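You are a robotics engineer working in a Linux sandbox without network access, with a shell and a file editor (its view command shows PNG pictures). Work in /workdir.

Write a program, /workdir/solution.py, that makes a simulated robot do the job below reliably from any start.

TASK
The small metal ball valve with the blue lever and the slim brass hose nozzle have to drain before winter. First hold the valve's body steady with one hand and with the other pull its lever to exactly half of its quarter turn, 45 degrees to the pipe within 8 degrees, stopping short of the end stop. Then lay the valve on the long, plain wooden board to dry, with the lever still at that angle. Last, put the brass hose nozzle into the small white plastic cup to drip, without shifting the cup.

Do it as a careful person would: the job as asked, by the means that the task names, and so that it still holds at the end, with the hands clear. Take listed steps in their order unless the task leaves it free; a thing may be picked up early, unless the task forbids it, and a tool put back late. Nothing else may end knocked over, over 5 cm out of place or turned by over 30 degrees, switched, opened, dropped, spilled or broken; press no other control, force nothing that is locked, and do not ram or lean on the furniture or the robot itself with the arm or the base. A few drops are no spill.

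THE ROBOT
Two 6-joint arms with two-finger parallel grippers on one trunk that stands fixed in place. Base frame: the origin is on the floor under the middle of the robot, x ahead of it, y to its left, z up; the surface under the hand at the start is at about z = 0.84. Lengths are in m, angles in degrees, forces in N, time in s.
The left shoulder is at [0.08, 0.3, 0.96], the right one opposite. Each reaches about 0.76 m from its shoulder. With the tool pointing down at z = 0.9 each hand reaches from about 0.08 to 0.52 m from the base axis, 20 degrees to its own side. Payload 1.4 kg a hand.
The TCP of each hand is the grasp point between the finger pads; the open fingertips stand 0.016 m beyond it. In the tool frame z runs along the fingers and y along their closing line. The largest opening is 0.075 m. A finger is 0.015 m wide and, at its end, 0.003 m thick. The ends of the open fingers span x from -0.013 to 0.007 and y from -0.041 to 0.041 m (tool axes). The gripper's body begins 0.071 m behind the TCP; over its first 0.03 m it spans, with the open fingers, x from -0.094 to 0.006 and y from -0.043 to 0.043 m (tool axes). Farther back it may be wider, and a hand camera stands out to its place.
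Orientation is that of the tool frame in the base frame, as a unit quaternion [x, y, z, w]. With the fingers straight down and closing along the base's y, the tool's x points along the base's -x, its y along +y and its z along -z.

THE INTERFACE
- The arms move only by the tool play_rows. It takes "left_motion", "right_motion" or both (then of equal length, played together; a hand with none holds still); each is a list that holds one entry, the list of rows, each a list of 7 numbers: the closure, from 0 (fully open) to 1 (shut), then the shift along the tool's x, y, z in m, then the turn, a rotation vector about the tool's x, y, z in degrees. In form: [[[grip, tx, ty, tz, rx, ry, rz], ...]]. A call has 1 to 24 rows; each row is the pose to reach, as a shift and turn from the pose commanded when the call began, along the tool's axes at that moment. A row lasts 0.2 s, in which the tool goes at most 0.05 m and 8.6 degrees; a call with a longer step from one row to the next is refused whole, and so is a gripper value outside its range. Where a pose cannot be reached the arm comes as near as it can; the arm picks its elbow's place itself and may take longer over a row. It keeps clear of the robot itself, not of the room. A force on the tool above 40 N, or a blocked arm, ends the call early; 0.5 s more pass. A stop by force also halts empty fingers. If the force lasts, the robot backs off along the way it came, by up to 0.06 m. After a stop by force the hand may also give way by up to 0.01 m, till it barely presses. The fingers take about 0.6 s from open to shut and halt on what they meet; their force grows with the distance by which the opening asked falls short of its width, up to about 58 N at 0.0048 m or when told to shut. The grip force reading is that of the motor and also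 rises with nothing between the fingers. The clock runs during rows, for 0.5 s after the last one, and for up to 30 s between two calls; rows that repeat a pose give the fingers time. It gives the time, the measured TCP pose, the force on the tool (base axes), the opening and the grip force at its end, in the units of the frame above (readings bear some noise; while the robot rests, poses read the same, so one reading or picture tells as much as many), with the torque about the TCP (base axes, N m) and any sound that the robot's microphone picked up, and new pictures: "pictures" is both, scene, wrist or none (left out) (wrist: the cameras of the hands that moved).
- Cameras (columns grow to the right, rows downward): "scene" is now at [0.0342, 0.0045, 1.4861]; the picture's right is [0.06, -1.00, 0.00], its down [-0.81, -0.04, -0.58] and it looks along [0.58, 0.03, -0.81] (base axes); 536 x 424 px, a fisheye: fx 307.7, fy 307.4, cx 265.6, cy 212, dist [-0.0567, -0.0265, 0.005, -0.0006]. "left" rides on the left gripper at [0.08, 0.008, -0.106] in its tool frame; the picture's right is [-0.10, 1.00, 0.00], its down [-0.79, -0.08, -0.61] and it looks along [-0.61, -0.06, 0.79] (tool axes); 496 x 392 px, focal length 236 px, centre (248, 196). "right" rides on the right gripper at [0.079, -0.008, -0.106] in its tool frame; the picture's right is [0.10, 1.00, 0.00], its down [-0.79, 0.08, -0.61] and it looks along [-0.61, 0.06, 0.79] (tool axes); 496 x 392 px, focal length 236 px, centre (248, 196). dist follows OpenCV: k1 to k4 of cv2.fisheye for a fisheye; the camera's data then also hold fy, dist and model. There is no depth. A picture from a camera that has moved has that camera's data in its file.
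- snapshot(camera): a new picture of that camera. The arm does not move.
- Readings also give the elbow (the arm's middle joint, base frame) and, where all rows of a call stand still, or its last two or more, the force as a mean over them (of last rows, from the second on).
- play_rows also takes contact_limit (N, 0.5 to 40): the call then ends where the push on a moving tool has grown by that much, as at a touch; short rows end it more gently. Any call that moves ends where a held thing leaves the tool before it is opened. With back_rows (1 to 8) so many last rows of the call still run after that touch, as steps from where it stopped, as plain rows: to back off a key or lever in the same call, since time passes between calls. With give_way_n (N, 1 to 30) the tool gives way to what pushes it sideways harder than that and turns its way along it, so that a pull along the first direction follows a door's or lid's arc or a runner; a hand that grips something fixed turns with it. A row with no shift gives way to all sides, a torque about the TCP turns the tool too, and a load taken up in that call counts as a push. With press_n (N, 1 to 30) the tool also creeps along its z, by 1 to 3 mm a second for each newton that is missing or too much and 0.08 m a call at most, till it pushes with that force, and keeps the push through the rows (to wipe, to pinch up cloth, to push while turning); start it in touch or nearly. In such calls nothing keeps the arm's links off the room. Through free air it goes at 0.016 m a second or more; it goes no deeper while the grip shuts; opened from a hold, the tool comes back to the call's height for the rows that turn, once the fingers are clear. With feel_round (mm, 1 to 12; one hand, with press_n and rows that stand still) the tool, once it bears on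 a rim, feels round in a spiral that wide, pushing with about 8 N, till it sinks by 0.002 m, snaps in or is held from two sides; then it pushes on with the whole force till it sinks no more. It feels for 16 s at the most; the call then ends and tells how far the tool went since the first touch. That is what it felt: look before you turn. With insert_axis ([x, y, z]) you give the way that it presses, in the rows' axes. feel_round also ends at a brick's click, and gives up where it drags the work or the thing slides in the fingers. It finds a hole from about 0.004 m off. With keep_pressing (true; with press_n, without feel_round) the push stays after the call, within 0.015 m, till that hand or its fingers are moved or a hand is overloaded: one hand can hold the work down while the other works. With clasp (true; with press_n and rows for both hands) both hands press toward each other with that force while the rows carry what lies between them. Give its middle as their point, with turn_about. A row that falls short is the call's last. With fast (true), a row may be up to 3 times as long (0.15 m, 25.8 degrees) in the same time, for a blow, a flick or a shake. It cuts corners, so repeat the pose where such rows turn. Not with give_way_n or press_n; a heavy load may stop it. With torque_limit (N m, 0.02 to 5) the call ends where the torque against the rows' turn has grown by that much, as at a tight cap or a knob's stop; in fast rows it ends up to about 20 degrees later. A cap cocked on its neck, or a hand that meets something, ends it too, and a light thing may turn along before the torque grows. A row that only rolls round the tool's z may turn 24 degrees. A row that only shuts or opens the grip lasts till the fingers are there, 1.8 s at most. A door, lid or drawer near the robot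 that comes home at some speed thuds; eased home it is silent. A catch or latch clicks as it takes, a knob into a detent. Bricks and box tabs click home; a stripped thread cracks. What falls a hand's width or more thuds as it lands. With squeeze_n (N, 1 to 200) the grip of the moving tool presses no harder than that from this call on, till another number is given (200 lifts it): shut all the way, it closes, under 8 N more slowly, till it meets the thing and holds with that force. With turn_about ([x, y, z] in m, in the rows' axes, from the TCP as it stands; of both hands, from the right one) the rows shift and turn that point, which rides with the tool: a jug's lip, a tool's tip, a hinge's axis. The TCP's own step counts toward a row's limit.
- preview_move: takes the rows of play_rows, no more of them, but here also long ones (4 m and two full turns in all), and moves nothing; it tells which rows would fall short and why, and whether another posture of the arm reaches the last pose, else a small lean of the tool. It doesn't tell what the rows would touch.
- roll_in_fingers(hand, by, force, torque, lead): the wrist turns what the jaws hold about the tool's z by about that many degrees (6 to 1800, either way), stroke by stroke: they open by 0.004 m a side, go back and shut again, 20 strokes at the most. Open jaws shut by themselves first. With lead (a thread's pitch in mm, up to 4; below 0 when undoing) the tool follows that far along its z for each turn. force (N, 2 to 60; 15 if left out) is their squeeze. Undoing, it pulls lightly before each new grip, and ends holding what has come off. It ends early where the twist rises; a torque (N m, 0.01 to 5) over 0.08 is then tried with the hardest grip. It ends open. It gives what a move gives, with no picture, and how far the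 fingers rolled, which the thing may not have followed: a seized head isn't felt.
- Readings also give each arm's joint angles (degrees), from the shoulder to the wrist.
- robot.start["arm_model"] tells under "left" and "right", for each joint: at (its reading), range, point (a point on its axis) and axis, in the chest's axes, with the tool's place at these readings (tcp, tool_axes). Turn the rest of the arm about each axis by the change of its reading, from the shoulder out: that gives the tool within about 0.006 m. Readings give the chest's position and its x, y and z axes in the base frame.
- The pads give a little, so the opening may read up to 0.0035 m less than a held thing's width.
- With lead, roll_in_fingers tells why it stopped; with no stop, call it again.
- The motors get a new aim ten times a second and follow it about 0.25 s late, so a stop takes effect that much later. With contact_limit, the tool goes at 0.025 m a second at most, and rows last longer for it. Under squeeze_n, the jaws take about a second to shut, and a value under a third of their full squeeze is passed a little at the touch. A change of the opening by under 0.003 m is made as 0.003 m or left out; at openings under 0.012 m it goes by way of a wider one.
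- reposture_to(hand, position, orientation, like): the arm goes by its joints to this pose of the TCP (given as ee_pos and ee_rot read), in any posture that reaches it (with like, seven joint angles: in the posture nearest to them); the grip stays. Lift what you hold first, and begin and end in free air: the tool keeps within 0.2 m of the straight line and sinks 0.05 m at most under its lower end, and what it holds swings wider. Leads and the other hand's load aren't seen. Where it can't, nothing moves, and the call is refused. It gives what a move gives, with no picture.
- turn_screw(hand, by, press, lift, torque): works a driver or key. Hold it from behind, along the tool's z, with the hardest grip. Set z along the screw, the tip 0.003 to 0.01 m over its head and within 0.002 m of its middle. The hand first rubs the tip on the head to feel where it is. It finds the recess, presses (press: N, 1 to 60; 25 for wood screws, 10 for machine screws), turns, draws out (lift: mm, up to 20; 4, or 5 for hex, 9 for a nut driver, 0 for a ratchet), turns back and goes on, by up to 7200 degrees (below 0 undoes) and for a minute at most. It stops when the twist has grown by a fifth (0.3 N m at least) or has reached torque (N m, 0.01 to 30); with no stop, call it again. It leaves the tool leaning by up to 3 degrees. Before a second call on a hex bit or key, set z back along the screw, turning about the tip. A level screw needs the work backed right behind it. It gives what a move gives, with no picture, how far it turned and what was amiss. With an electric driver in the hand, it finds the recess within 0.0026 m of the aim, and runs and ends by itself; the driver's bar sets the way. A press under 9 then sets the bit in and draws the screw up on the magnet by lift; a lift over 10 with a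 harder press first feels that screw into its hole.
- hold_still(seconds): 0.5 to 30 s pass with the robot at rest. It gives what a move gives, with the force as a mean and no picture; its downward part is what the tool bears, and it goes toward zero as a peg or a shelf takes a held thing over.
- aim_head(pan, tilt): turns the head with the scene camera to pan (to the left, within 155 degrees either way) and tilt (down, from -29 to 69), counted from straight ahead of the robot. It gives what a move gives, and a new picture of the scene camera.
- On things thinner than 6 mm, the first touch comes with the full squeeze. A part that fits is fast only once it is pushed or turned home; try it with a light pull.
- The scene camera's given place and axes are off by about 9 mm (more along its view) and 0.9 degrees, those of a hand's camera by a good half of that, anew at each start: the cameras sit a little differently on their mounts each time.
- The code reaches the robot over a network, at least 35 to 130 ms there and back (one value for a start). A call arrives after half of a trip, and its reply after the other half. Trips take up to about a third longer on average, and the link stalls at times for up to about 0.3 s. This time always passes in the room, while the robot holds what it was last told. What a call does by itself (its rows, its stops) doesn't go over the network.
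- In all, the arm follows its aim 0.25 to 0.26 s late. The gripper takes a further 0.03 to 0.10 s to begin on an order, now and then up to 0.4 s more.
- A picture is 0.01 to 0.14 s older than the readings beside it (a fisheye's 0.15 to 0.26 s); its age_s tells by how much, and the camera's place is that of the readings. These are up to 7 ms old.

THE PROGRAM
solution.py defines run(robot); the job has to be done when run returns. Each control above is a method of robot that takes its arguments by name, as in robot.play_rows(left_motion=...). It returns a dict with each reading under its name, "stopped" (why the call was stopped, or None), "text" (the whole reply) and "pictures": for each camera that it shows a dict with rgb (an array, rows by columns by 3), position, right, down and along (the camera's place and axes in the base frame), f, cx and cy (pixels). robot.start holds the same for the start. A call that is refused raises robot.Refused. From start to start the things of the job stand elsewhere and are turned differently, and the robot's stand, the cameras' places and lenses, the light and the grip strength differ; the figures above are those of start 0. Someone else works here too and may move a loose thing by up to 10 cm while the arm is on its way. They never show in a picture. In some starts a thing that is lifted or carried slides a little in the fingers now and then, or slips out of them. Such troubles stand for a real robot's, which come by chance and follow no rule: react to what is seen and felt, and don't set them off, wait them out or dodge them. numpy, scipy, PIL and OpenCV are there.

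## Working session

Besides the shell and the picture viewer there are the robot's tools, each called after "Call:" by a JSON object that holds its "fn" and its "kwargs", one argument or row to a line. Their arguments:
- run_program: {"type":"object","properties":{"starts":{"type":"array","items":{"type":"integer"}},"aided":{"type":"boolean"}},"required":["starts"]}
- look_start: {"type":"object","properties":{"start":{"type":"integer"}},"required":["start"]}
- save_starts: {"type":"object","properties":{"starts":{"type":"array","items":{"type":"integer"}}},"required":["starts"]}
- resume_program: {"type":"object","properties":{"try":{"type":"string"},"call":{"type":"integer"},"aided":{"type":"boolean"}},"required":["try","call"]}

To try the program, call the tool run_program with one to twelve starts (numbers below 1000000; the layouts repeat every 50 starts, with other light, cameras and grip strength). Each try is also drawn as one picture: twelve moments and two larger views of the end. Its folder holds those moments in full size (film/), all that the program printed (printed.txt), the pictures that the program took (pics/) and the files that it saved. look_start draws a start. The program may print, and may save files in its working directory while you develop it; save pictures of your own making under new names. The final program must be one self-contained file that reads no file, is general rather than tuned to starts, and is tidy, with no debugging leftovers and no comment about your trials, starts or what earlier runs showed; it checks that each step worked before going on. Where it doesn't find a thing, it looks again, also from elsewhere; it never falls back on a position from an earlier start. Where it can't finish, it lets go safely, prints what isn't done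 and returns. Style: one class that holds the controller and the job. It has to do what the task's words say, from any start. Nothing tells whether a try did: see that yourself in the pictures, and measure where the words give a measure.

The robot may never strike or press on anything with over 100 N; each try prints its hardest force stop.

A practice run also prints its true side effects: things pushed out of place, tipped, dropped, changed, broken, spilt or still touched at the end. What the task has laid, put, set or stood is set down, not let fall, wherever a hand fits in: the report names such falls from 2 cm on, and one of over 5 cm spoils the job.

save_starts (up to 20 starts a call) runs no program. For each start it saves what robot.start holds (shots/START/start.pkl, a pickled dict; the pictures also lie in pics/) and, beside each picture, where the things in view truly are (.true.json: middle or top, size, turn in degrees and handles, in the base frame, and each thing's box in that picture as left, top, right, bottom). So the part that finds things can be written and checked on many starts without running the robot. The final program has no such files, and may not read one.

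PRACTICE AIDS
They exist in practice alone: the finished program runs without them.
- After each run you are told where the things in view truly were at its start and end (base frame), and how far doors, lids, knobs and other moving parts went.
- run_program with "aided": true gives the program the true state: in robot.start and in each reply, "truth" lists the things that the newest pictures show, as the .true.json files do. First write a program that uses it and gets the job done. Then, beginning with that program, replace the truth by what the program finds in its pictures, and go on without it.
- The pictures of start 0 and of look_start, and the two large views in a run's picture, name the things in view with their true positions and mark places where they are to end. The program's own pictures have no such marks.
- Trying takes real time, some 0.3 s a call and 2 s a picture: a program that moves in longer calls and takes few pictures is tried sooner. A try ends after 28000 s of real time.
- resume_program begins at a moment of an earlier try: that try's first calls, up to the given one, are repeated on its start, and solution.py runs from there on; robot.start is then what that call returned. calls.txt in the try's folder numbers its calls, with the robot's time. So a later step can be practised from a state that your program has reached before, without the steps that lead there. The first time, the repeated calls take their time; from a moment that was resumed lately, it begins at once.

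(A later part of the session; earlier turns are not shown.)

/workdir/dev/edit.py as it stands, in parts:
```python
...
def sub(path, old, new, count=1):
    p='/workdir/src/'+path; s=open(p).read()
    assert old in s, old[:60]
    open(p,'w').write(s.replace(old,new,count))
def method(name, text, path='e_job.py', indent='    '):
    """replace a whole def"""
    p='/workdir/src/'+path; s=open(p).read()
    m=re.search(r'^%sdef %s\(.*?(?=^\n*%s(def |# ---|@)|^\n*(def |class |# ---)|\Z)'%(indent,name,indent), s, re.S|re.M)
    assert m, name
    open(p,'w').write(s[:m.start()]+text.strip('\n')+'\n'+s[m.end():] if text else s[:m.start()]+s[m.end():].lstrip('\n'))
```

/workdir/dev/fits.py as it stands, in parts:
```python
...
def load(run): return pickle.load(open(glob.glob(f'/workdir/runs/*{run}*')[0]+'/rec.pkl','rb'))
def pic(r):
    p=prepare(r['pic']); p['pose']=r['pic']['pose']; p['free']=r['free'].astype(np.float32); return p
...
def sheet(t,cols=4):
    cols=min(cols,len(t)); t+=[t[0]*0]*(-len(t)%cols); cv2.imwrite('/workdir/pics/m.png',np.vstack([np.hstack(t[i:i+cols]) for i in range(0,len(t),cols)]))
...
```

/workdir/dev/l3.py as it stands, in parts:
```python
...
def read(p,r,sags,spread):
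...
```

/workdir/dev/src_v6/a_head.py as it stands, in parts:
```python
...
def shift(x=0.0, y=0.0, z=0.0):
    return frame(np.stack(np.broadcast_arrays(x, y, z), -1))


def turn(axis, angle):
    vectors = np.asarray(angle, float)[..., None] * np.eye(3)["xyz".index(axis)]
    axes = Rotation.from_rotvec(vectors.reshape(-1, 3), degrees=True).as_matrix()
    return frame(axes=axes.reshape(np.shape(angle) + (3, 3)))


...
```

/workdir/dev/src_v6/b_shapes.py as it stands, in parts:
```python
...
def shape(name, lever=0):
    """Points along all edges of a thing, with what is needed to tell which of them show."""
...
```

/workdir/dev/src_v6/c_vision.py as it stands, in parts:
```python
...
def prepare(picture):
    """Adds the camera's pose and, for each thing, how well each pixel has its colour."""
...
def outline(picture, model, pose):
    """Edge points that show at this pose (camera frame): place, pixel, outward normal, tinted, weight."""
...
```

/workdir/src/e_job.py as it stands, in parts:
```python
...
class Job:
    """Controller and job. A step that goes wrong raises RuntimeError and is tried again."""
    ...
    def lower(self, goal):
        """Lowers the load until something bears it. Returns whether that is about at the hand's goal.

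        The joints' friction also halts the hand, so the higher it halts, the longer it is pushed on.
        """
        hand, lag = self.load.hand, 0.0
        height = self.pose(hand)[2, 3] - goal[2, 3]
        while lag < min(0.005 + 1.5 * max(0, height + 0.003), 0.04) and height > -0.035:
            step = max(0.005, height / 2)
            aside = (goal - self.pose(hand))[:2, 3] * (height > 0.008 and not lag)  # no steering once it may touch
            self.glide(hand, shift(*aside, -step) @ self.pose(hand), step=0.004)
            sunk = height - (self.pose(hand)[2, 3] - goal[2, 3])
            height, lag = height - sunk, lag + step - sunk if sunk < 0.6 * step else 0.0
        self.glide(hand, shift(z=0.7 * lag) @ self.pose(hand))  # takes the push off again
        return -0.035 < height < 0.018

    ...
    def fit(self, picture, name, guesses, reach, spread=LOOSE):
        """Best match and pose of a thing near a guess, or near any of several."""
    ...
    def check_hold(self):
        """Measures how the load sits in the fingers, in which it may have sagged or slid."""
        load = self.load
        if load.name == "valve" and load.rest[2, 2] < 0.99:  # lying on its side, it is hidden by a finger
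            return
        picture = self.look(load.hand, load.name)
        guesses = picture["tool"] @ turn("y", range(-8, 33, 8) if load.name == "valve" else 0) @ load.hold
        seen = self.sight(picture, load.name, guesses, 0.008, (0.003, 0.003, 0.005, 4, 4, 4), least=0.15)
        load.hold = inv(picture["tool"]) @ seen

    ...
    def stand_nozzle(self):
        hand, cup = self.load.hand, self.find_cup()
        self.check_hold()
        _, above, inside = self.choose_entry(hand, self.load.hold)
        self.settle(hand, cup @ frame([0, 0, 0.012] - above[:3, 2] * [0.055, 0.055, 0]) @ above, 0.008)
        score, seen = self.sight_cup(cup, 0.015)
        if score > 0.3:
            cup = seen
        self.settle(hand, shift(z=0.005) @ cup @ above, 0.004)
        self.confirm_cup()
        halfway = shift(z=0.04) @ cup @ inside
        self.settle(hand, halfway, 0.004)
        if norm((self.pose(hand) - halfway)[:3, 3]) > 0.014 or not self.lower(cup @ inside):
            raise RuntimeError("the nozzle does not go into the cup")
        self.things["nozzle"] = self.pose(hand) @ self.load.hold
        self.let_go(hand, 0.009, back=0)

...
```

```bash
cd /workdir && python3 dev/cupstat.py 034 | cut -c1-150; sed -n '1,/> take.*c6.68/p' runs/040_start63/log.txt | grep -v '^ *\. ' | cut -c1-140 | sed -n '14,90p'
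```

```text
034_start32 cup [596  14] tilt 66 first 0.55 [-4 -3 -2]  5 second 0.17 [ 3 -1 -4]  3 unused
034_start40 cup [673 141] tilt 66 first 0.44 [-5  0 -4]  5 second 0.11 [ 0  4 -4]  4 unused
034_start51 cup [610  83] tilt 69 first 0.55 [-2 -3 -4]  4 second 0.11 [ 7 -1 -6]  7 unused
034_start69 cup [560 140] tilt 46 first 0.57 [-1  3 -6]  3 second 0.37 [-4 -1 -6]  4 
034_start70 cup [621 173] tilt 59 first 0.61 [-2  3 -2]  4 second 0.10 [-5 11  4] 12 unused
034_start72 cup [698   0] tilt 61 first 0.43 [-10  -5  -2] 11 second 0.21 [-5  0 -4]  5 unused
035_start25 cup [700 194] tilt 64 first 0.61 [7 6 4]  9 second 0.53 [ 5 -2  4]  5 
035_start37 cup [590  79] tilt 56 first 0.65 [-13  -7   0] 15 second 0.51 [-9 -6 -2] 11 
035_start45 cup [589 128] tilt 65 first 0.62 [-1  7  4]  7 second 0.65 [ 4  6 -2]  7 
035_start48 cup [600 141] tilt 72 first 0.50 [-13  -7   0] 15 second 0.20 [-2 -3  4]  4 unused
035_start48 cup [600 141] tilt 48 first 0.62 [ 2  2 -2]  3 second 0.53 [ 5 -1  2]  5 
035_start64 cup [568 202] tilt 55 first 0.58 [1 0 4]  1 second 0.61 [4 4 2]  6 
039_start35 cup [611 233] tilt 54 first 0.64 [-2  4  2]  4 second 0.62 [-2  5  4]  5 
039_start36 cup [656 200] tilt 48 first 0.45 [-10   6   4] 12 second 0.48 [-7  6 -2]  9 
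039_start38 cup [511 110] tilt 54 first 0.58 [ 0 -2  0]  2 second 0.62 [2 0 2]  2 
039_start39 cup [555 255] tilt 54 first 0.62 [-6  3 -2]  7 second 0.63 [-5 -1  0]  5 
039_start41 cup [665 105] tilt 53 first 0.60 [-5  1 -2]  5 second 0.48 [-4  4 -2]  6 
039_start42 cup [582  45] tilt 62 first 0.58 [-8 -5  2]  9 second 0.48 [-5 -1  0]  5 
039_start43 cup [654 144] tilt 53 first 0.60 [-6  1  2]  6 second 0.53 [-3  0  2]  3 
039_start44 cup [602 149] tilt 64 first 0.51 [  7 -14   6] 16 second 0.35 [13  1 -2] 13 
040_start25 cup [701 194] tilt 71 first 0.48 [-3 10 12] 10 second 0.36 [-28  14  22] 31 
040_start25 cup [656 217] tilt 71 first 0.53 [-3 17  8] 17 second 0.50 [-3 18  6] 18 
040_start39 cup [555 255] tilt 42 first 0.55 [-6  1  0]  6 second 0.61 [-7  1  2]  7 
040_start45 cup [589 128] tilt 67 first 0.62 [0 6 6]  6 second 0.57 [ 4  6 -2]  7 
040_start46 cup [622 167] tilt 56 first 0.60 [7 3 0]  8 second 0.60 [5 3 2]  6 
040_start47 cup [456 165] tilt 57 first 0.61 [ 1 -1  0]  1 second 0.60 [0 1 2]  1 
040_start48 cup [600 141] tilt 65 first 0.62 [7 0 0]  7 second 0.55 [ 5 -2 -2]  5 
040_start49 cup [586 184] tilt 43 first 0.55 [0 0 2]  0 second 0.55 [1 3 2]  3 
040_start63 cup [710 197] tilt 57 first 0.67 [3 6 6]  7 second 0.58 [ 0 -5  4]  5 
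> drain_valve t=14 #12
  > survey board valve nozzle cup t=14 #12
    fit0 board 0.70 [452 98 840|135 0 0] d [22, 18, 0]
    fit1 valve 0.49 [667 2 840|-99 0 0] d [-3, 3, 0]
    fit2 nozzle 0.54 [699 76 840|0 0 0] d [29, 76, 0]
    fit3 cup 0.70 [691 188 840|0 0 0] d [21, 28, 0]
  board[452 98 840|135 0 0] valve[667 3 840|-99 0 0] nozzle[699 76 840|0 0 0] cup[691 188 840|0 0 0]
  > pick valve t=16 #14
    choose_grasp <valve right c8.18 o75 - [31 0 21|-30 52 180]>
    travel r [620 -81 939|-129 52 -180] miss [-5, -3, 5] clear 65 #15 F [-10, -3, -1]
    fit4 valve 0.63 [681 14 849|-99 1 1] d [14, 11, 9]
    = find [681 14 849|-99 1 1]
    head_error [-0.014, -0.011, 0.0] [681 14 840|-99 0 0]
    choose_grasp <valve right c13.34 o75 - [31 0 21|-35 52 180]>
    = choose_nudge (18.034 arr)
    > take <valve right c13.34 o75 - [31 0 21|-35 52 180]> [681 14 849|-99 1 1] t=26 #16
         TRUE ball valve ([0.659, 0.068, 0.862], -90.0, 0)
      travel r [648 -46 915|-133 53 -180] miss [1, 1, 5] clear 33 #17 F [0, 0, 1]
      fit5 valve 0.22 [702 -8 875|-95 2 2] d [20, -22, 26]
      ! drain_valve/pick/take: RuntimeError('the valve is not where it was')
> recover t=27 #18
  grip r 0.075 0.0
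  travel r [330 -360 1030|180 10 180] miss [1, -1, 4] clear 176 #22 F [6, -2, 3]
> drain_valve t=36 #22
  > survey board valve nozzle cup t=36 #22
    fit6 board 0.68 [468 108 839|135 0 0] d [38, 28, -1]
    fit7 board 0.68 [468 108 839|135 0 0] d [2, -1, -1]
    fit8 valve 0.51 [661 74 840|-88 0 0] d [-9, -6, 0]
    fit9 nozzle 0.43 [710 86 840|0 0 0] d [40, 86, 0]
    fit10 cup 0.71 [705 198 840|0 0 0] d [36, 39, 0]
    fit11 cup 0.73 [706 199 840|30 0 0] d [1, 0, 0]
  board[468 108 840|135 0 0] valve[661 74 840|-88 0 0] nozzle[710 86 840|0 0 0] cup[706 199 840|30 0 0]
  > pick valve t=37 #24
    choose_grasp <valve left c13.67 o75 - [-31 0 21|-145 48 -180]>
    travel l [623 155 943|127 48 180] miss [-2, 4, 4] clear 29 #25 F [3, 0, 1]
    fit12 valve 0.65 [659 62 850|-88 -3 0] d [-2, -10, 10]
    = find [659 62 850|-88 -3 0]
    head_error [-0.012, -0.001, 0.0] [660 64 840|-88 0 0]
    choose_grasp <valve left c12.91 o75 - [-31 0 21|-145 52 180]>
    = choose_nudge (46.131 arr)
    > take <valve left c12.91 o75 - [-31 0 21|-145 52 180]> [659 62 850|-88 -3 0] t=47 #26
      travel l [634 127 913|131 54 -176] miss [2, -1, 7] clear 11 #27 F [2, 1, 1]
      fit13 valve 0.64 [656 64 850|-88 -3 0] d [-3, 2, -1]
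      head_error [-0.009, -0.003, 0.0] [656 66 840|-88 0 0]
         TRUE mixing cup ([0.701, 0.194, 0.873], -15.0, 0)
         TRUE mixing cup ([0.703, 0.195, 0.873], -16.0, 0)
      settle l [643 113 883|130 55 -177] miss [-1, -1, -1] clear 2 #30 F [0, 1, 2]
      fit14 valve 0.62 [655 69 849|-87 -3 0] d [-1, 5, -1]
      head_error [-0.008, -0.008, 0.0] [655 70 840|-87 0 0]
         TRUE mixing cup ([0.706, 0.196, 0.873], -14.0, 0)
         TRUE mixing cup ([0.71, 0.197, 0.873], -11.0, 0)
      settle l [654 101 868|130 54 -177] miss [0, 0, -4] clear -3 #35 F [5, 0, -1]
      fit15 valve 0.57 [656 69 850|-87 -3 0] d [1, 0, 1]
      head_error [-0.008, -0.008, 0.0] [656 70 840|-87 0 0]
      settle l [654 101 869|131 55 -176] miss [1, -1, 3] clear -3 #40 F [4, 0, 1]
         TRUE ball valve ([0.665, 0.064, 0.862], -82.0, 0)
      grip l 0.0344 6.9
         TRUE ball valve ([0.666, 0.064, 0.862], -82.0, 0)
      grip l 0.0336 50.5
      ! drain_valve/pick/take: RuntimeError('the fingers missed the valve')
> recover t=64 #42
  grip l 0.0395 0.0
     TRUE ball valve ([0.665, 0.064, 0.862], -80.0, 0)
  travel l [330 360 1030|180 10 180] miss [2, 2, 5] clear 177 #46 F [5, 1, 3]
> drain_valve t=73 #46
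  > survey board valve nozzle cup t=73 #46
    fit16 board 0.69 [462 104 839|135 0 0] d [32, 24, -1]
    fit17 board 0.69 [462 104 839|135 0 0] d [0, 0, -1]
    fit18 valve 0.51 [661 66 840|-79 0 0] d [-9, -14, 0]
    fit19 nozzle 0.41 [706 83 839|0 0 0] d [36, 3, -1]
    fit20 nozzle 0.36 [706 88 856|-180 82 178] d [-2, 9, 0]
    fit21 cup 0.72 [709 198 840|0 0 0] d [39, 38, 0]
    fit22 cup 0.72 [709 198 840|36 0 0] d [9, 3, 0]
  board[462 104 840|135 0 0] valve[661 66 840|-79 0 0] nozzle[706 83 840|0 0 0] cup[709 198 840|36 0 0]
  > pick valve t=74 #48
    choose_grasp <valve left c6.75 o75 - [-31 0 21|-150 48 -180]>
    travel l [613 144 943|131 48 180] miss [-5, 7, 1] clear 39 #49 F [-9, 2, -2]
```

```bash
cd /workdir && python3 - <<'EOF'
import sys; sys.path.insert(0,'dev')
from edit import *
sub('e_job.py','''        while lag < min(0.005 + 1.5 * max(0, height + 0.003), 0.04) and height > -0.035:
            step = max(0.005, height / 2)
''','''        while lag < np.clip(0.0095 + 1.5 * height, 0.005, 0.02) and height > -0.035:
            step = np.clip(height / 2, 0.005, 0.012)
''')
sub('e_job.py','''        if score > 0.3:
            cup = seen
''','''        cup = cup + np.clip((score - 0.33) / 0.2, 0, 0.8) * (seen - cup)
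''')
sub('e_job.py','''or not self.lower(cup @ inside):''','''or not self.lower(shift(z=0.003) @ cup @ inside):''')
EOF
cat > dev/piv.py <<'EOF'
import os; os.environ['OMP_NUM_THREADS']='1'; os.environ['OPENBLAS_NUM_THREADS']='1'
import sys,glob,pickle; sys.path.insert(0,'/workdir')
src=''.join(open('/workdir/src/'+f).read() for f in ('a_head.py','b_shapes.py','c_vision.py','d_arm.py','e_job.py')); exec(src)
from multiprocessing import Pool
def one(d):
    out=[]
    try: R=pickle.load(open(d+'/rec.pkl','rb'))
    except Exception: return out
    job=Job.__new__(Job); job.lever=0
    for i,r in enumerate(R):
        if r['name']!='nozzle' or 'check_hold' not in r['where'] or r['poses'] is None or not r['truth']: continue
        t=[t for t in r['truth'] if t['name']=='hose nozzle']
        if not t: continue
        p=prepare(r['pic']); p.update(pose=r['pic']['pose'],free=r['free'].astype(np.float32)); T=p['tool']
        g=r['poses'][len(r['poses'])//2]; hold=inv(T)@g
        sp=(0.003,0.003,0.005,4,4,4)
        res=[job.fit(p,'nozzle',T@turn('y',a)@hold,0.008,sp) for a in (0,-9,9,-18,18)]
        tilt=lambda P: np.degrees(np.arccos(P[2,2]))
        tr=np.array(t[0]['centre'])
        out.append((d.split('/')[-1],i,t[0]['tilt'],[(round(s,2),round(tilt(P))) for s,P in res]))
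    return out
if __name__=='__main__':
    ds=sorted(d for d in glob.glob('/workdir/runs/0[34]*') if d.split('/')[-1][:3]>='035')
    with Pool(2) as P: O=sum(P.map(one,ds),[])
    pickle.dump(O,open('/workdir/dev/piv.pkl','wb'))
    for pen in (None,0,0.002,0.004,0.007):
        e=[]
        for n,i,t,res in O:
            k=0 if pen is None else int(np.argmax([s-pen*abs(a) for (s,_),a in zip(res,(0,-9,9,-18,18))]))
            e.append(abs(res[k][1]-t))
        e=np.array(e); print(pen,len(e),'mean %.1f'%e.mean(),'>8:',(e>8).sum(),'>12:',(e>12).sum(),e.max())
    for n,i,t,res in O:
        b=max(res)
        if abs(res[0][1]-t)>8 or abs(b[1]-t)>8: print(n,i,t,*['%.2f/%d'%x for x in res])
EOF
timeout 550 python3 dev/piv.py
```

```text
None 47 mean 2.9 >8: 3 >12: 1 13
0 47 mean 2.6 >8: 1 >12: 0 9
0.002 47 mean 2.9 >8: 2 >12: 1 13
0.004 47 mean 2.9 >8: 3 >12: 1 13
0.007 47 mean 2.9 >8: 3 >12: 1 13
035_start48 50 2 0.47/11 0.47/3 0.46/12 0.32/10 0.38/17
035_start48 52 14 0.54/25 0.56/22 0.47/29 0.55/19 0.40/35
040_start25 37 48 0.36/35 0.36/31 0.36/41 0.32/20 0.37/45
```

```bash
cd /workdir && grep -n "np.clip(0.0095\|score - 0.33\|shift(z=0.003) @ cup" src/e_job.py && python3 - <<'EOF'
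import sys; sys.path.insert(0,'dev')
from edit import *
sub('e_job.py','''        guesses = picture["tool"] @ turn("y", range(-8, 33, 8) if load.name == "valve" else 0) @ load.hold
''','''        pivots = range(-8, 33, 8) if load.name == "valve" else range(-16, 17, 8)
        guesses = picture["tool"] @ turn("y", pivots) @ load.hold
''')
EOF
dev/build.sh dev/dbg.py && python3 -c "import ast;ast.parse(open('solution.py').read())" && cp -r src dev/src_v7 && echo built
```

```text
152:        while lag < np.clip(0.0095 + 1.5 * height, 0.005, 0.02) and height > -0.035:
842:        cup = cup + np.clip((score - 0.33) / 0.2, 0, 0.8) * (seen - cup)
847:        if norm((self.pose(hand) - halfway)[:3, 3]) > 0.014 or not self.lower(shift(z=0.003) @ cup @ inside):
built
```

Call:
{"fn": "run_program", "kwargs": {
  "starts": [75,94,98,113,125,148],
  "aided": true
}}

```text
start 75: the program ran to its end; ended at 176 s after 116 calls; force stops 0; side effects: none; picture: runs/041_start75/film.png
truly, at the start (base frame, m): ball valve middle [0.573, -0.068, 0.862], turned 104.0 degrees; ball valve lever middle [0.569, -0.054, 0.888], turned to 0.0 degrees (shut 90.0, open 0.0); oak shelf board middle [0.478, 0.094, 0.85], turned 176.0 degrees; hose nozzle middle [0.734, 0.093, 0.882], turned -151.0 degrees; mixing cup middle [0.701, 0.194, 0.873], turned 103.0 degrees; chore list middle [0.585, -0.28, 0.84], its own corners [[0.634, -0.206, 0.84], [0.524, -0.215, 0.84], [0.536, -0.355, 0.84], [0.646, -0.345, 0.84]], 100% lying open; trailer hubcap middle [0.49, -0.55, 0.853], turned -90.0 degrees; wheel cloth middle [0.727, -0.447, 0.843], its own corners [[0.796, -0.522, 0.844], [0.799, -0.383, 0.843], [0.661, -0.375, 0.845], [0.658, -0.514, 0.843]], 100%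 lying open; tin of paste wax middle [0.78, -0.26, 0.853], turned 90.0 degrees; sanding block middle [0.79, -0.1, 0.855], turned 90.0 degrees
truly, at the end (base frame, m): ball valve middle [0.482, 0.095, 0.882], turned -3.0 degrees; ball valve lever middle [0.492, 0.084, 0.908], turned to 46.0 degrees (shut 90.0, open 0.0); oak shelf board middle [0.478, 0.094, 0.85], turned 176.0 degrees; hose nozzle middle [0.699, 0.199, 0.887], turned -135.0 degrees; mixing cup middle [0.703, 0.194, 0.873], turned 103.0 degrees; trailer hubcap middle [0.49, -0.55, 0.853], turned -90.0 degrees; chore list middle [0.585, -0.28, 0.84], its own corners [[0.634, -0.206, 0.84], [0.524, -0.215, 0.84], [0.536, -0.355, 0.84], [0.646, -0.345, 0.84]], 100% lying open
truly, parts that move: ball valve lever turns from 90 (shut) to 0 (open) degrees: 0 at the start, 0 to 46 on the way, 46 at the end; second garage door section turns from -4 (shut) to 100 (open) degrees: 0 at the start, 0 to 0 on the way, 0 at the end
Done.

start 94: the program ran to its end; ended at 226 s after 154 calls; force stops 0; side effects: none; picture: runs/041_start94/film.png
truly, at the start (base frame, m): ball valve middle [0.521, -0.114, 0.862], turned -126.0 degrees; ball valve lever middle [0.512, -0.126, 0.888], turned to 0.0 degrees (shut 90.0, open 0.0); oak shelf board middle [0.473, 0.014, 0.85], turned 179.0 degrees; hose nozzle middle [0.594, -0.074, 0.882], turned -116.0 degrees; mixing cup middle [0.602, 0.149, 0.873], turned -106.0 degrees; chore list middle [0.585, -0.28, 0.84], its own corners [[0.634, -0.206, 0.84], [0.524, -0.215, 0.84], [0.536, -0.355, 0.84], [0.646, -0.345, 0.84]], 100% lying open; trailer hubcap middle [0.49, -0.55, 0.853], turned -90.0 degrees; wheel cloth middle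 [0.727, -0.447, 0.843], its own corners [[0.796, -0.522, 0.844], [0.799, -0.383, 0.843], [0.661, -0.375, 0.845], [0.658, -0.514, 0.843]], 100% lying open; tin of paste wax middle [0.78, -0.26, 0.853], turned 90.0 degrees; sanding block middle [0.79, -0.1, 0.855], turned 90.0 degrees; waxing brush middle [0.77, 0.056, 0.882], turned 90.0 degrees
truly, at the end (base frame, m): ball valve middle [0.476, 0.027, 0.882], turned -4.0 degrees; ball valve lever middle [0.486, 0.016, 0.908], turned to 45.4 degrees (shut 90.0, open 0.0); oak shelf board middle [0.473, 0.014, 0.85], turned 179.0 degrees; hose nozzle middle [0.609, 0.146, 0.887], turned -145.0 degrees; mixing cup middle [0.608, 0.148, 0.873], turned -105.0 degrees; trailer hubcap middle [0.49, -0.55, 0.853], turned -90.0 degrees; chore list middle [0.585, -0.28, 0.84], its own corners [[0.634, -0.206, 0.84], [0.524, -0.215, 0.84], [0.536, -0.355, 0.84], [0.646, -0.345, 0.84]], 100% lying open
truly, parts that move: ball valve lever turns from 90 (shut) to 0 (open) degrees: 0 at the start, 0 to 45.4 on the way, 45.4 at the end; spray bottle trigger turns from 0 (shut) to 20 (open) degrees: -0 at the start, -0 to -0 on the way, -0 at the end
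Done.

start 98: the program ran to its end; ended at 257 s after 169 calls; force stops 0; side effects: none; picture: runs/041_start98/film.png
truly, at the start (base frame, m): ball valve middle [0.619, -0.191, 0.862], turned -68.0 degrees; ball valve lever middle [0.625, -0.205, 0.888], turned to 0.0 degrees (shut 90.0, open 0.0); oak shelf board middle [0.49, -0.04, 0.85], turned 99.0 degrees; hose nozzle middle [0.69, -0.027, 0.882], turned 7.0 degrees; mixing cup middle [0.6, 0.141, 0.873], turned -160.0 degrees; chore list middle [0.585, -0.33, 0.84], its own corners [[0.634, -0.256, 0.84], [0.524, -0.265, 0.84], [0.536, -0.405, 0.84], [0.646, -0.395, 0.84]], 100% lying open; trailer hubcap middle [0.49, -0.6, 0.853], turned -90.0 degrees; tin of paste wax middle [0.78, -0.31, 0.853], turned 90.0 degrees; wheel cloth middle [0.727, -0.497, 0.843], its own corners [[0.796, -0.572, 0.844], [0.799, -0.433, 0.843], [0.661, -0.425, 0.845], [0.658, -0.564, 0.843]], 100% lying open; sanding block middle [0.79, -0.15, 0.855], turned 90.0 degrees
truly, at the end (base frame, m): ball valve middle [0.499, -0.045, 0.882], turned 84.0 degrees; ball valve lever middle [0.511, -0.036, 0.908], turned to 45.9 degrees (shut 90.0, open 0.0); oak shelf board middle [0.49, -0.04, 0.85], turned 99.0 degrees; hose nozzle middle [0.608, 0.146, 0.887], turned -20.0 degrees; mixing cup middle [0.6, 0.141, 0.873], turned -160.0 degrees; chore list middle [0.585, -0.33, 0.84], its own corners [[0.634, -0.256, 0.84], [0.524, -0.265, 0.84], [0.536, -0.405, 0.84], [0.646, -0.395, 0.84]], 100% lying open; trailer hubcap middle [0.49, -0.6, 0.853], turned -90.0 degrees
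truly, parts that move: ball valve lever turns from 90 (shut) to 0 (open) degrees: 0 at the start, 0 to 45.9 on the way, 45.9 at the end
Done.

start 113: the program ran to its end; ended at 249 s after 167 calls; force stops 0; side effects: none; picture: runs/041_start113/film.png
truly, at the start (base frame, m): ball valve middle [0.678, 0.009, 0.862], turned -97.0 degrees; ball valve lever middle [0.676, -0.006, 0.888], turned to 0.0 degrees (shut 90.0, open 0.0); oak shelf board middle [0.464, 0.101, 0.85], turned 136.0 degrees; hose nozzle middle [0.713, 0.083, 0.882], turned 90.0 degrees; mixing cup middle [0.7, 0.194, 0.873], turned -16.0 degrees; chore list middle [0.585, -0.28, 0.84], its own corners [[0.634, -0.206, 0.84], [0.524, -0.215, 0.84], [0.536, -0.355, 0.84], [0.646, -0.345, 0.84]], 100% lying open; trailer hubcap middle [0.49, -0.55, 0.853], turned -90.0 degrees; wheel cloth middle [0.727, -0.447, 0.843], its own corners [[0.796, -0.522, 0.844], [0.799, -0.383, 0.843], [0.661, -0.375, 0.845], [0.658, -0.514, 0.843]], 100% lying open; tin of paste wax middle [0.78, -0.26, 0.853], turned 90.0 degrees; sanding block middle [0.79, -0.1, 0.855], turned 90.0 degrees
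truly, at the end (base frame, m): ball valve middle [0.467, 0.095, 0.882], turned 50.0 degrees; ball valve lever middle [0.482, 0.096, 0.908], turned to 47.8 degrees (shut 90.0, open 0.0); oak shelf board middle [0.464, 0.101, 0.85], turned 136.0 degrees; hose nozzle middle [0.674, 0.209, 0.887], turned 108.0 degrees; mixing cup middle [0.668, 0.209, 0.873], turned -16.0 degrees; trailer hubcap middle [0.49, -0.55, 0.853], turned -90.0 degrees; chore list middle [0.585, -0.28, 0.84], its own corners [[0.634, -0.206, 0.84], [0.524, -0.215, 0.84], [0.536, -0.355, 0.84], [0.646, -0.345, 0.84]], 100% lying open; wheel cloth middle [0.727, -0.447, 0.843], its own corners [[0.796, -0.522, 0.844], [0.799, -0.383, 0.843], [0.661, -0.375, 0.845], [0.658, -0.514, 0.843]], 100% lying open
truly, parts that move: ball valve lever turns from 90 (shut) to 0 (open) degrees: 0 at the start, 0 to 47.8 on the way, 47.8 at the end
Done.

start 125: the program ran to its end; ended at 202 s after 134 calls; force stops 0; side effects: none; picture: runs/041_start125/film.png
truly, at the start (base frame, m): ball valve middle [0.573, -0.068, 0.862], turned 104.0 degrees; ball valve lever middle [0.569, -0.054, 0.888], turned to 0.0 degrees (shut 90.0, open 0.0); oak shelf board middle [0.478, 0.094, 0.85], turned 176.0 degrees; hose nozzle middle [0.734, 0.093, 0.882], turned -151.0 degrees; mixing cup middle [0.701, 0.194, 0.873], turned 103.0 degrees; chore list middle [0.585, -0.28, 0.84], its own corners [[0.634, -0.206, 0.84], [0.524, -0.215, 0.84], [0.536, -0.355, 0.84], [0.646, -0.345, 0.84]], 100% lying open; trailer hubcap middle [0.49, -0.55, 0.853], turned -90.0 degrees; wheel cloth middle [0.727, -0.447, 0.843], its own corners [[0.796, -0.522, 0.844], [0.799, -0.383, 0.843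], [0.661, -0.375, 0.845], [0.658, -0.514, 0.843]], 100% lying open; tin of paste wax middle [0.78, -0.26, 0.853], turned 90.0 degrees; sanding block middle [0.79, -0.1, 0.855], turned 90.0 degrees
truly, at the end (base frame, m): ball valve middle [0.476, 0.106, 0.882], turned -3.0 degrees; ball valve lever middle [0.486, 0.094, 0.908], turned to 46.6 degrees (shut 90.0, open 0.0); oak shelf board middle [0.478, 0.094, 0.85], turned 176.0 degrees; hose nozzle middle [0.705, 0.202, 0.887], turned -166.0 degrees; mixing cup middle [0.7, 0.194, 0.873], turned 103.0 degrees; trailer hubcap middle [0.49, -0.55, 0.853], turned -90.0 degrees; chore list middle [0.585, -0.28, 0.84], its own corners [[0.634, -0.206, 0.84], [0.524, -0.215, 0.84], [0.536, -0.355, 0.84], [0.646, -0.345, 0.84]], 100% lying open
truly, parts that move: ball valve lever turns from 90 (shut) to 0 (open) degrees: 0 at the start, 0 to 46.6 on the way, 46.6 at the end; second garage door section turns from -4 (shut) to 100 (open) degrees: 0 at the start, 0 to 0 on the way, 0 at the end
Done.

start 148: the program ran to its end; ended at 185 s after 122 calls; force stops 0; side effects: none; picture: runs/041_start148/film.png
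truly, at the start (base frame, m): ball valve middle [0.619, -0.191, 0.862], turned -68.0 degrees; ball valve lever middle [0.625, -0.205, 0.888], turned to 0.0 degrees (shut 90.0, open 0.0); oak shelf board middle [0.49, -0.04, 0.85], turned 99.0 degrees; hose nozzle middle [0.69, -0.027, 0.882], turned 7.0 degrees; mixing cup middle [0.6, 0.141, 0.873], turned -160.0 degrees; chore list middle [0.585, -0.33, 0.84], its own corners [[0.634, -0.256, 0.84], [0.524, -0.265, 0.84], [0.536, -0.405, 0.84], [0.646, -0.395, 0.84]], 100% lying open; trailer hubcap middle [0.49, -0.6, 0.853], turned -90.0 degrees; tin of paste wax middle [0.78, -0.31, 0.853], turned 90.0 degrees; wheel cloth middle [0.727, -0.497, 0.843], its own corners [[0.796, -0.572, 0.844], [0.799, -0.433, 0.843], [0.661, -0.425, 0.845], [0.658, -0.564, 0.843]], 100% lying open; sanding block middle [0.79, -0.15, 0.855], turned 90.0 degrees
truly, at the end (base frame, m): ball valve middle [0.488, -0.034, 0.882], turned 98.0 degrees; ball valve lever middle [0.497, -0.022, 0.908], turned to 44.7 degrees (shut 90.0, open 0.0); oak shelf board middle [0.49, -0.04, 0.85], turned 99.0 degrees; hose nozzle middle [0.607, 0.145, 0.887], turned -15.0 degrees; mixing cup middle [0.601, 0.141, 0.873], turned -159.0 degrees; chore list middle [0.585, -0.33, 0.84], its own corners [[0.634, -0.256, 0.84], [0.524, -0.265, 0.84], [0.536, -0.405, 0.84], [0.646, -0.395, 0.84]], 100% lying open; trailer hubcap middle [0.49, -0.6, 0.853], turned -90.0 degrees
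truly, parts that move: ball valve lever turns from 90 (shut) to 0 (open) degrees: 0 at the start, 0 to 44.7 on the way, 44.7 at the end
Done.
```

```bash
cd /workdir && python3 dev/sum.py 041 | cut -c1-560; grep -n "TRUE mixing\|> take\|> stand\|> lower\|!" runs/041_start113/log.txt | cut -c1-150
```

```text
041_start113 Done. cup 35
   take:v,r,c14.05,o75,- h[34 0 19|51 w26] h[35 0 18|45 w26] rel(z0.863 t2) take:v,r,c0.47,o75,D h[-33 0 18|20 w26] L0/0.0 L40/42.6 L46/47.8 h[-30 0 16|23 w26] rel(z0.883 t1) take:n,l,c0.82,o75,D h[5 -3 58|59 w17] h[5 -2 58|55 w17] rel(z0.903 t18)
041_start125 Done. cup 1
   take:v,r,c0.80,o75,D h[-30 0 17|45 w26] L0/0.0 L46/46.6 h[-34 0 18|44 w26] rel(z0.884 t5) take:n,l,c3.89,o75,D h[1 -2 70|67 w14] h[0 1 70|66 w14] rel(z0.887 t4)
041_start148 Done. cup 1
   take:v,r,c1.54,o75,D h[-36 0 21|55 w26] L0/0.0 L42/44.7 h[-30 0 19|45 w26] rel(z0.883 t4) take:n,l,c2.59,o75,D h[0 0 61|67 w17] h[0 0 61|66 w17] rel(z0.887 t4)
041_start75 Done. cup 2
   take:v,r,c0.82,o75,D ~~ STOP stopped in row 3 (rig h[-28 0 16|47 w26] L1/0.0 L45/46.0 h[-33 -1 17|45 w26] rel(z0.883 t3) take:n,l,c3.70,o75,D h[3 -2 60|69 w17] h[3 -1 60|69 w17] rel(z0.888 t8)
041_start94 Done. cup 6
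   take:v,r,c3.00,o75,- h[29 0 20|40 w26] h[31 0 21|38 w26] rel(z0.863 t7) take:v,r,c0.51,o75,D h[-29 0 19|32 w26] L-1/0.0 L44/45.4 h[-29 0 19|33 w26] rel(z0.884 t6) take:n,l,c0.87,o75,D h[3 -2 60|51 w17] h[3 -1 60|52 w17] rel(z0.888 t7)
041_start98 Done. cup 0
   take:v,r,c1.47,o75,D h[-34 -1 21|55 w26] L-2/0.0 L44/45.9 h[-30 -1 20|64 w26] rel(z0.883 t3) take:n,l,c2.09,o75,D 
   !159 pick/take: the nozzle slipped
   rel(z0.883 t4) take:n,l,c1.50,o75,D ~~ STOP stopped in row 7 (lef 
   !217 pick/take: the nozzle slipped
   take:n,l,c1.19,o75,D h[-1 1 62|62 w17] h[-1 1 62|66 w17] rel(z0.888 t5)
5:   TRUE mixing cup ([0.7, 0.194, 0.873], -16.0, 0)
28:    > take <valve right c14.05 o75 - [31 0 21|-35 52 180]> [680 13 848|-98 1 0] t=24 #14
57:    > lower [431 -184 864|-81 45 -179] t=56 #36
88:    > take <valve right c0.47 o75 D [-31 0 21|-165 20 -180]> [437 -145 842|-83 -1 2] t=82 #52
173:      > lower [446 76 879|-136 23 179] t=172 #111
213:    > take <nozzle left c0.82 o75 D [0 0 63|160 65 180]> [721 68 844|0 1 -4] t=203 #129
230:  > stand_nozzle t=220 #144
250:       TRUE mixing cup ([0.667, 0.205, 0.873], -11.0, 0)
252:    > lower [689 200 922|171 55 -179] t=232 #154
255:         TRUE mixing cup ([0.664, 0.206, 0.873], -10.0, 0)
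264:         TRUE mixing cup ([0.667, 0.208, 0.873], -15.0, 0)
267:         TRUE mixing cup ([0.669, 0.209, 0.874], -17.0, 2)
270:         TRUE mixing cup ([0.668, 0.209, 0.873], -17.0, 0)
273:       TRUE mixing cup ([0.668, 0.209, 0.873], -16.0, 0)
```

```bash
cd /workdir && sed -n '205,285p' runs/041_start113/log.txt | cut -c1-140; sed -n '/> stand_nozzle/,$p' runs/041_start94/log.txt | cut -c1-140 | head -50; cat dev/full.py
```

```text
  board[466 98 840|136 0 0] nozzle[696 83 840|0 0 0] cup[692 193 840|-24 0 0] valve[466 94 860|49 0 0]
  > pick nozzle t=198 #127
    choose_grasp <nozzle left c0.57 o75 D [0 0 63|160 55 180]>
    travel l [630 106 977|160 55 180] miss [-4, 3, 6] clear 44 #128 F [1, 0, 1]
    fit35 nozzle 0.56 [721 68 844|0 1 -4] d [26, -12, 4]
    = find [721 68 844|0 1 -4]
    head_error [-0.014, 0.007, 0.0] [721 71 840|0 0 0]
    choose_grasp <nozzle left c0.82 o75 D [0 0 63|160 65 180]>
    > take <nozzle left c0.82 o75 D [0 0 63|160 65 180]> [721 68 844|0 1 -4] t=203 #129
      travel l [680 89 943|169 65 -170] miss [4, -5, 10] clear 20 #130 F [0, -1, 3]
      fit36 nozzle 0.59 [715 74 845|0 4 -3] d [-3, 6, 1]
      head_error [-0.011, 0.002, 0.0] [718 77 840|0 0 0]
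      settle l [699 86 919|169 62 -170] miss [0, 0, -2] clear 20 #133 F [-10, 2, 0]
      fit37 nozzle 0.60 [715 77 846|0 4 -3] d [0, 3, 1]
      head_error [-0.011, -0.001, 0.0] [718 80 840|0 0 0]
      settle l [719 81 909|168 62 -171] miss [1, 0, 2] clear 21 #135 F [-13, 4, -1]
      fit38 nozzle 0.60 [714 78 846|0 3 -2] d [-2, 1, 0]
      head_error [-0.009, -0.002, 0.0] [716 80 840|0 0 0]
      settle l [717 81 909|167 63 -173] miss [0, 0, 0] clear 20 #140 F [14, -4, -1]
         TRUE hose nozzle ([0.713, 0.083, 0.883], 90.0, 0)
      grip l 0.0179 7.6
      grip l 0.0173 52.2
         TRUE hose nozzle ([0.709, 0.084, 0.928], 90.0, 1)
      fit39 nozzle 0.55 [708 81 893|0 1 -4] d [-3, 3, 5]
      hold [5 -3 58|162 59 -178] 0.0173
  > stand_nozzle t=220 #144
       TRUE hose nozzle ([0.578, 0.184, 0.97], 87.0, 26)
    travel l [589 178 999|162 36 -178] miss [0, 1, -11] clear 79 #145 F [7, -2, 3]
       TRUE hose nozzle ([0.578, 0.183, 0.97], 87.0, 26)
    fit40 cup 0.44 [685 202 855|-24 -1 1] d [-2, 0, 15]
    = find_cup [684 201 855|0 0 0]
       TRUE hose nozzle ([0.578, 0.184, 0.97], 87.0, 26)
    fit41 nozzle 0.57 [565 186 935|1 19 5] d [1, -1, -1]
    hold [5 -2 58|160 55 -179] 0.0173
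       TRUE hose nozzle ([0.638, 0.207, 0.988], 99.0, 8)
    settle l [646 208 1011|171 55 -179] miss [0, -3, 0] clear 46 #148 F [8, -1, -1]
    fit42 cup 0.37 [677 198 862|0 2 -1] d [-6, -3, 7]
       TRUE hose nozzle ([0.681, 0.201, 0.996], 99.0, 7)
       TRUE hose nozzle ([0.68, 0.201, 0.982], 99.0, 7)
    settle l [689 200 1005|171 55 -179] miss [-2, 0, -1] clear 40 #151 F [1, 0, 1]
    > confirm_cup t=229 #151
      fit43 cup 0.64 [690 203 839|0 0 0] d [20, -37, -1]
      fit44 cup 0.65 [687 202 840|-24 0 0] d [0, 0, 0]
       TRUE hose nozzle ([0.689, 0.2, 0.946], 99.0, 13)
       TRUE hose nozzle ([0.677, 0.203, 0.937], 99.0, 18)
       TRUE mixing cup ([0.667, 0.205, 0.873], -11.0, 0)
    settle l [689 200 959|171 55 -179] miss [-2, 1, -1] clear -5 #154 F [-4, 0, -1]
    > lower [689 200 922|171 55 -179] t=232 #154
      . [684.4, 201.0, 943.1]
         TRUE hose nozzle ([0.674, 0.204, 0.923], 98.0, 20)
         TRUE mixing cup ([0.664, 0.206, 0.873], -10.0, 0)
      . [687.2, 200.2, 928.4]
         TRUE hose nozzle ([0.677, 0.203, 0.908], 98.0, 20)
      . [689.7, 199.9, 927.5]
         TRUE hose nozzle ([0.68, 0.203, 0.907], 98.0, 20)
      . [692.3, 198.4, 925.5]
         TRUE hose nozzle ([0.683, 0.202, 0.904], 99.0, 19)
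      . [694.3, 198.4, 924.4]
         TRUE hose nozzle ([0.685, 0.202, 0.903], 98.0, 19)
         TRUE mixing cup ([0.667, 0.208, 0.873], -15.0, 0)
      . [696.8, 198.1, 923.6]
         TRUE hose nozzle ([0.687, 0.202, 0.903], 99.0, 18)
         TRUE mixing cup ([0.669, 0.209, 0.874], -17.0, 2)
      . [694.8, 198.1, 924.5]
         TRUE hose nozzle ([0.685, 0.202, 0.903], 98.0, 19)
         TRUE mixing cup ([0.668, 0.209, 0.873], -17.0, 0)
    = lower True
       TRUE hose nozzle ([0.674, 0.209, 0.887], 108.0, 0)
       TRUE mixing cup ([0.668, 0.209, 0.873], -16.0, 0)
    grip l 0.0221 0.0
    grip l 0.0259 0.0
  > nozzle_in_cup t=244 #164
    > survey cup t=244 #164
      travel l [330 360 1030|180 10 180] miss [3, 0, 0] clear 172 #165 F [4, 1, 2]
      fit45 cup 0.49 [655 216 841|0 0 0] d [-15, -23, 1]
      fit46 cup 0.53 [656 217 840|-30 0 0] d [-31, 15, 0]
    board[461 107 840|136 0 0] cup[656 217 840|-30 0 0] valve[461 103 860|49 0 0] nozzle[689 199 867|10 0 0]
  = nozzle_in_cup True
  > stand_nozzle t=196 #128
       TRUE hose nozzle ([0.524, 0.15, 0.968], -142.0, 28)
    travel l [535 139 1001|129 30 179] miss [1, -2, -8] clear 51 #129 F [-6, 1, -4]
       TRUE hose nozzle ([0.523, 0.15, 0.968], -142.0, 28)
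    fit37 cup 0.59 [615 135 858|48 -2 -5] d [7, -7, 18]
    = find_cup [610 137 858|0 0 0]
       TRUE hose nozzle ([0.522, 0.15, 0.968], -142.0, 28)
    fit38 nozzle 0.56 [517 157 939|-29 21 7] d [-1, 0, 0]
    hold [3 -1 60|158 52 178] 0.0172
       TRUE hose nozzle ([0.579, 0.171, 0.98], -145.0, 9)
    settle l [584 167 1016|127 52 178] miss [1, 1, -2] clear 47 #132 F [7, -1, 2]
    fit39 cup 0.64 [621 147 861|0 -7 -1] d [7, 11, 3]
       TRUE hose nozzle ([0.608, 0.152, 0.99], -145.0, 7)
       TRUE hose nozzle ([0.608, 0.149, 0.977], -145.0, 7)
    settle l [614 143 1011|127 52 178] miss [-2, 0, 0] clear 44 #135 F [4, 1, 1]
    > confirm_cup t=204 #135
      fit40 cup 0.63 [605 143 840|0 0 0] d [15, -17, 0]
      fit41 cup 0.65 [605 142 840|48 0 0] d [0, 0, 0]
       TRUE hose nozzle ([0.611, 0.148, 0.925], -145.0, 8)
       TRUE hose nozzle ([0.609, 0.148, 0.924], -145.0, 8)
       TRUE hose nozzle ([0.611, 0.148, 0.936], -145.0, 8)
    settle l [614 143 965|127 52 178] miss [1, 0, 4] clear 3 #139 F [-5, 1, -4]
    > lower [614 143 928|127 52 178] t=207 #139
      . [614.3, 143.7, 958.4]
         TRUE hose nozzle ([0.609, 0.148, 0.925], -145.0, 8)
      . [614.3, 141.7, 948.2]
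         TRUE hose nozzle ([0.61, 0.148, 0.915], -145.0, 8)
      . [615.3, 143.9, 941.0]
         TRUE hose nozzle ([0.61, 0.148, 0.908], -145.0, 8)
      . [613.9, 142.6, 933.2]
         TRUE hose nozzle ([0.609, 0.148, 0.9], -145.0, 8)
      . [614.9, 142.5, 931.4]
         TRUE hose nozzle ([0.611, 0.148, 0.898], -145.0, 7)
      . [613.9, 141.8, 925.5]
         TRUE hose nozzle ([0.61, 0.148, 0.893], -145.0, 7)
         TRUE mixing cup ([0.603, 0.149, 0.873], -106.0, 0)
      . [614.1, 142.2, 923.0]
         TRUE hose nozzle ([0.61, 0.148, 0.89], -145.0, 7)
         TRUE mixing cup ([0.604, 0.149, 0.873], -106.0, 0)
      . [615.6, 141.5, 920.7]
         TRUE hose nozzle ([0.612, 0.147, 0.888], -145.0, 7)
         TRUE mixing cup ([0.605, 0.148, 0.873], -106.0, 0)
      . [615.5, 141.4, 921.1]
    = lower True
       TRUE hose nozzle ([0.61, 0.146, 0.887], -146.0, 2)
       TRUE mixing cup ([0.608, 0.148, 0.873], -105.0, 0)
    grip l 0.022 0.4
       TRUE hose nozzle ([0.609, 0.146, 0.887], -145.0, 0)
    grip l 0.026 0.0
  > nozzle_in_cup t=221 #151
# python3 dev/full.py run idx... -> whole pictures with the fit
import sys; sys.argv=sys.argv; exec(open('/workdir/dev/fits.py').read().split("if __name__")[0])
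t=[]
for a in sys.argv[1:]:
    if '_' in a: R=load(a); run=a; continue
    r=R[int(a)]; p=pic(r); M=shape(r['name'],r['lever'] if r['name']=='valve' else 0)
    im=p['rgb'].copy(); im[...,1][~r['free']]//=2; im=np.ascontiguousarray(im)
    for q in outline(p,M,inv(p['pose'])@r['pose'])[1]: cv2.circle(im,(int(q[0]),int(q[1])),0,(255,0,255),-1)
    if r['poses'] is not None:
        for q in outline(p,M,inv(p['pose'])@r['poses'][len(r['poses'])//2])[1]: cv2.circle(im,(int(q[0]),int(q[1])),0,(0,255,0),-1)
    im=cv2.resize(im,(536,424)); cv2.putText(im,f"{run} {a} {r['score']:.2f}",(3,15),0,.5,(255,0,0),1,16); t.append(im[...,::-1])
sheet(t,3)
```

```bash
cd /workdir && python3 dev/full.py 041_start113 40 42 43 040_start25 29 31 041_start94 39 && echo ok
```

```text
ok
```

View /workdir/pics/m.png

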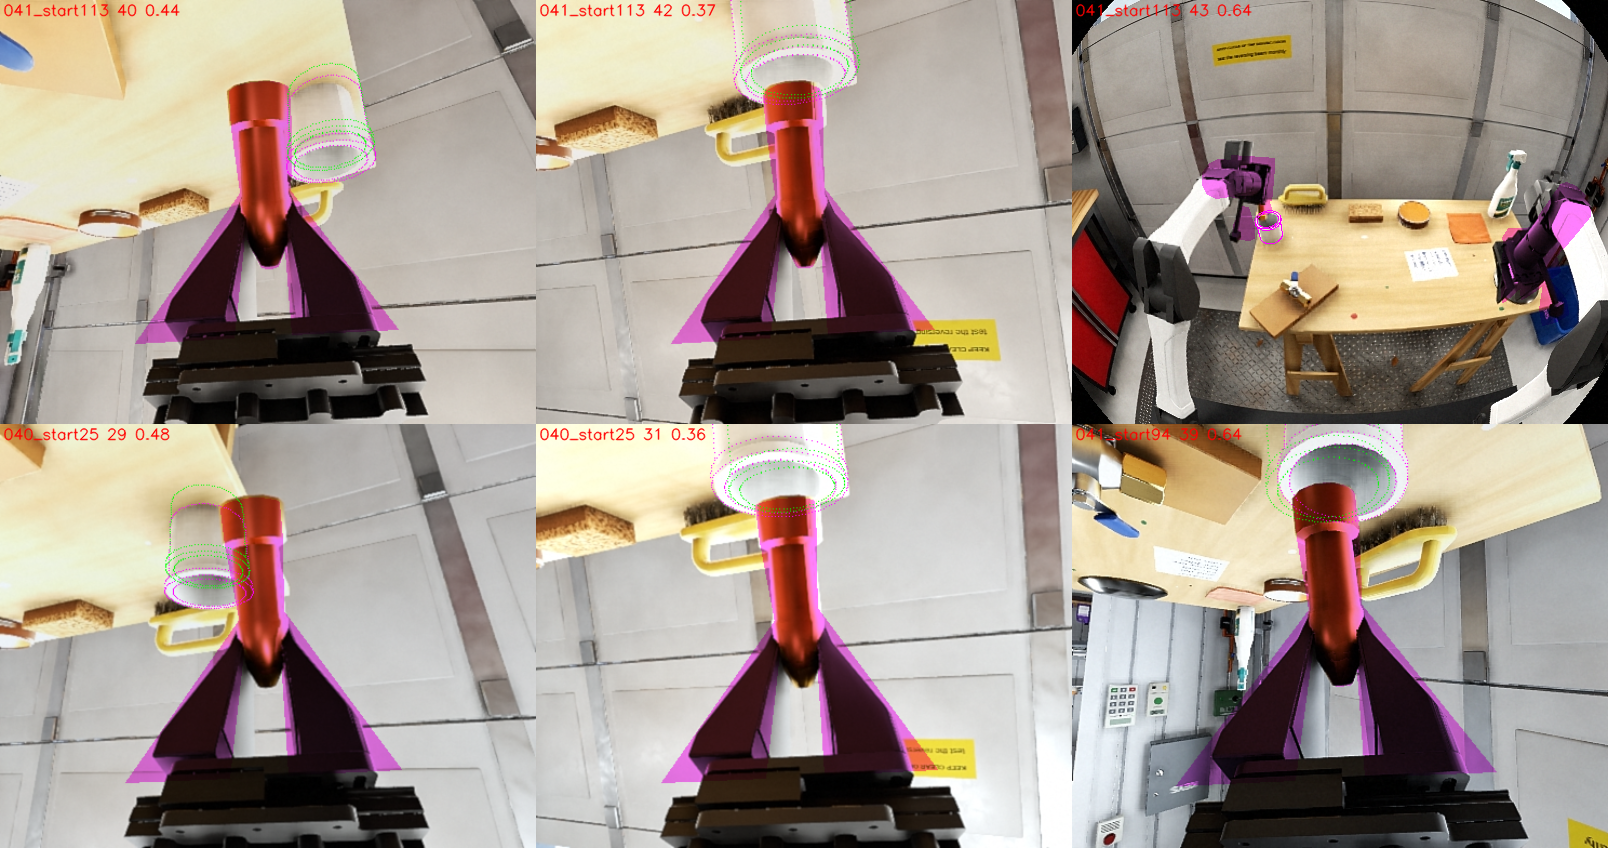

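```bash
cd /workdir && cat > dev/zoomcup.py <<'EOF'
import sys; exec(open('/workdir/dev/fits.py').read().split("if __name__")[0])
t=[]
for a in sys.argv[1:]:
    if '_' in a: R=load(a); run=a; continue
    r=R[int(a)]; p=pic(r); M=shape('cup'); px=outline(p,M,inv(p['pose'])@r['pose'])[1]
    c=px[(px[:,1]>0)].mean(0).astype(int); x0=int(np.clip(c[0]-75,0,496-150)); y0=int(np.clip(c[1]-65,0,392-130))
    im=p['rgb'][y0:y0+130,x0:x0+150].astype(np.float32); im=((im-120)*1.9).clip(0,255).astype(np.uint8)
    im=np.ascontiguousarray(cv2.resize(im,None,fx=3.5,fy=3.5,interpolation=cv2.INTER_CUBIC))
    for q in px: cv2.circle(im,(int((q[0]-x0+.5)*3.5),int((q[1]-y0+.5)*3.5)),1,(255,0,255),-1)
    cv2.putText(im,f"{run} {a} {r['score']:.2f}",(3,15),0,.5,(255,0,0),1,16); t.append(im[...,::-1])
sheet(t,3)
EOF
python3 dev/zoomcup.py 041_start113 40 42 040_start25 31 29 041_start94 39 37 && cat dev/fits.py | head -30
```

```text
# python3 dev/fits.py run idx... -> overlay montage
import sys,pickle,glob; sys.path.insert(0,'/workdir')
for f in ('a_head','b_shapes','c_vision'): exec(open(f'/workdir/src/{f}.py').read())
def load(run): return pickle.load(open(glob.glob(f'/workdir/runs/*{run}*')[0]+'/rec.pkl','rb'))
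def pic(r):
    p=prepare(r['pic']); p['pose']=r['pic']['pose']; p['free']=r['free'].astype(np.float32); return p
def tile(r,label,pose=None,W=380,H=380):
    p=pic(r); M=shape(r['name'],r['lever'] if r['name']=='valve' else 0); T=inv(p['pose'])@(r['pose'] if pose is None else pose)
    u=outline(p,M,T)[1]; c=(u.min(0)+u.max(0))/2; k=min(5,W/max(60,1.5*np.ptp(u,axis=0).max())); k=max(k,.8)
    c=c.clip([W/k/3,H/k/3],[p['rgb'].shape[1]-W/k/3,p['rgb'].shape[0]-H/k/3])
    A=np.array([[k,0,W/2-k*c[0]],[0,k,H/2-k*c[1]]]); rgb=p['rgb'].copy(); rgb[...,1][~r['free']]//=2; rgb[...,1][~r['free']]+=40
    im=cv2.warpAffine(rgb,A,(W,H),flags=cv2.INTER_CUBIC)
    for q in u*k+A[:,2]: cv2.circle(im,(int(q[0]*16),int(q[1]*16)),16,(255,0,255),-1,cv2.LINE_AA,4)
    cv2.putText(im,label,(3,15),0,.5,(255,0,0),1,16); return im[...,::-1]
def sheet(t,cols=4):
    cols=min(cols,len(t)); t+=[t[0]*0]*(-len(t)%cols); cv2.imwrite('/workdir/pics/m.png',np.vstack([np.hstack(t[i:i+cols]) for i in range(0,len(t),cols)]))
if __name__=='__main__':
    t=[]
    for a in sys.argv[1:]:
        if '_' in a: R=load(a); run=a
        else: t.append(tile(R[int(a)],f"{run} {a} {R[int(a)]['score']:.2f}"))
    sheet(t)
```

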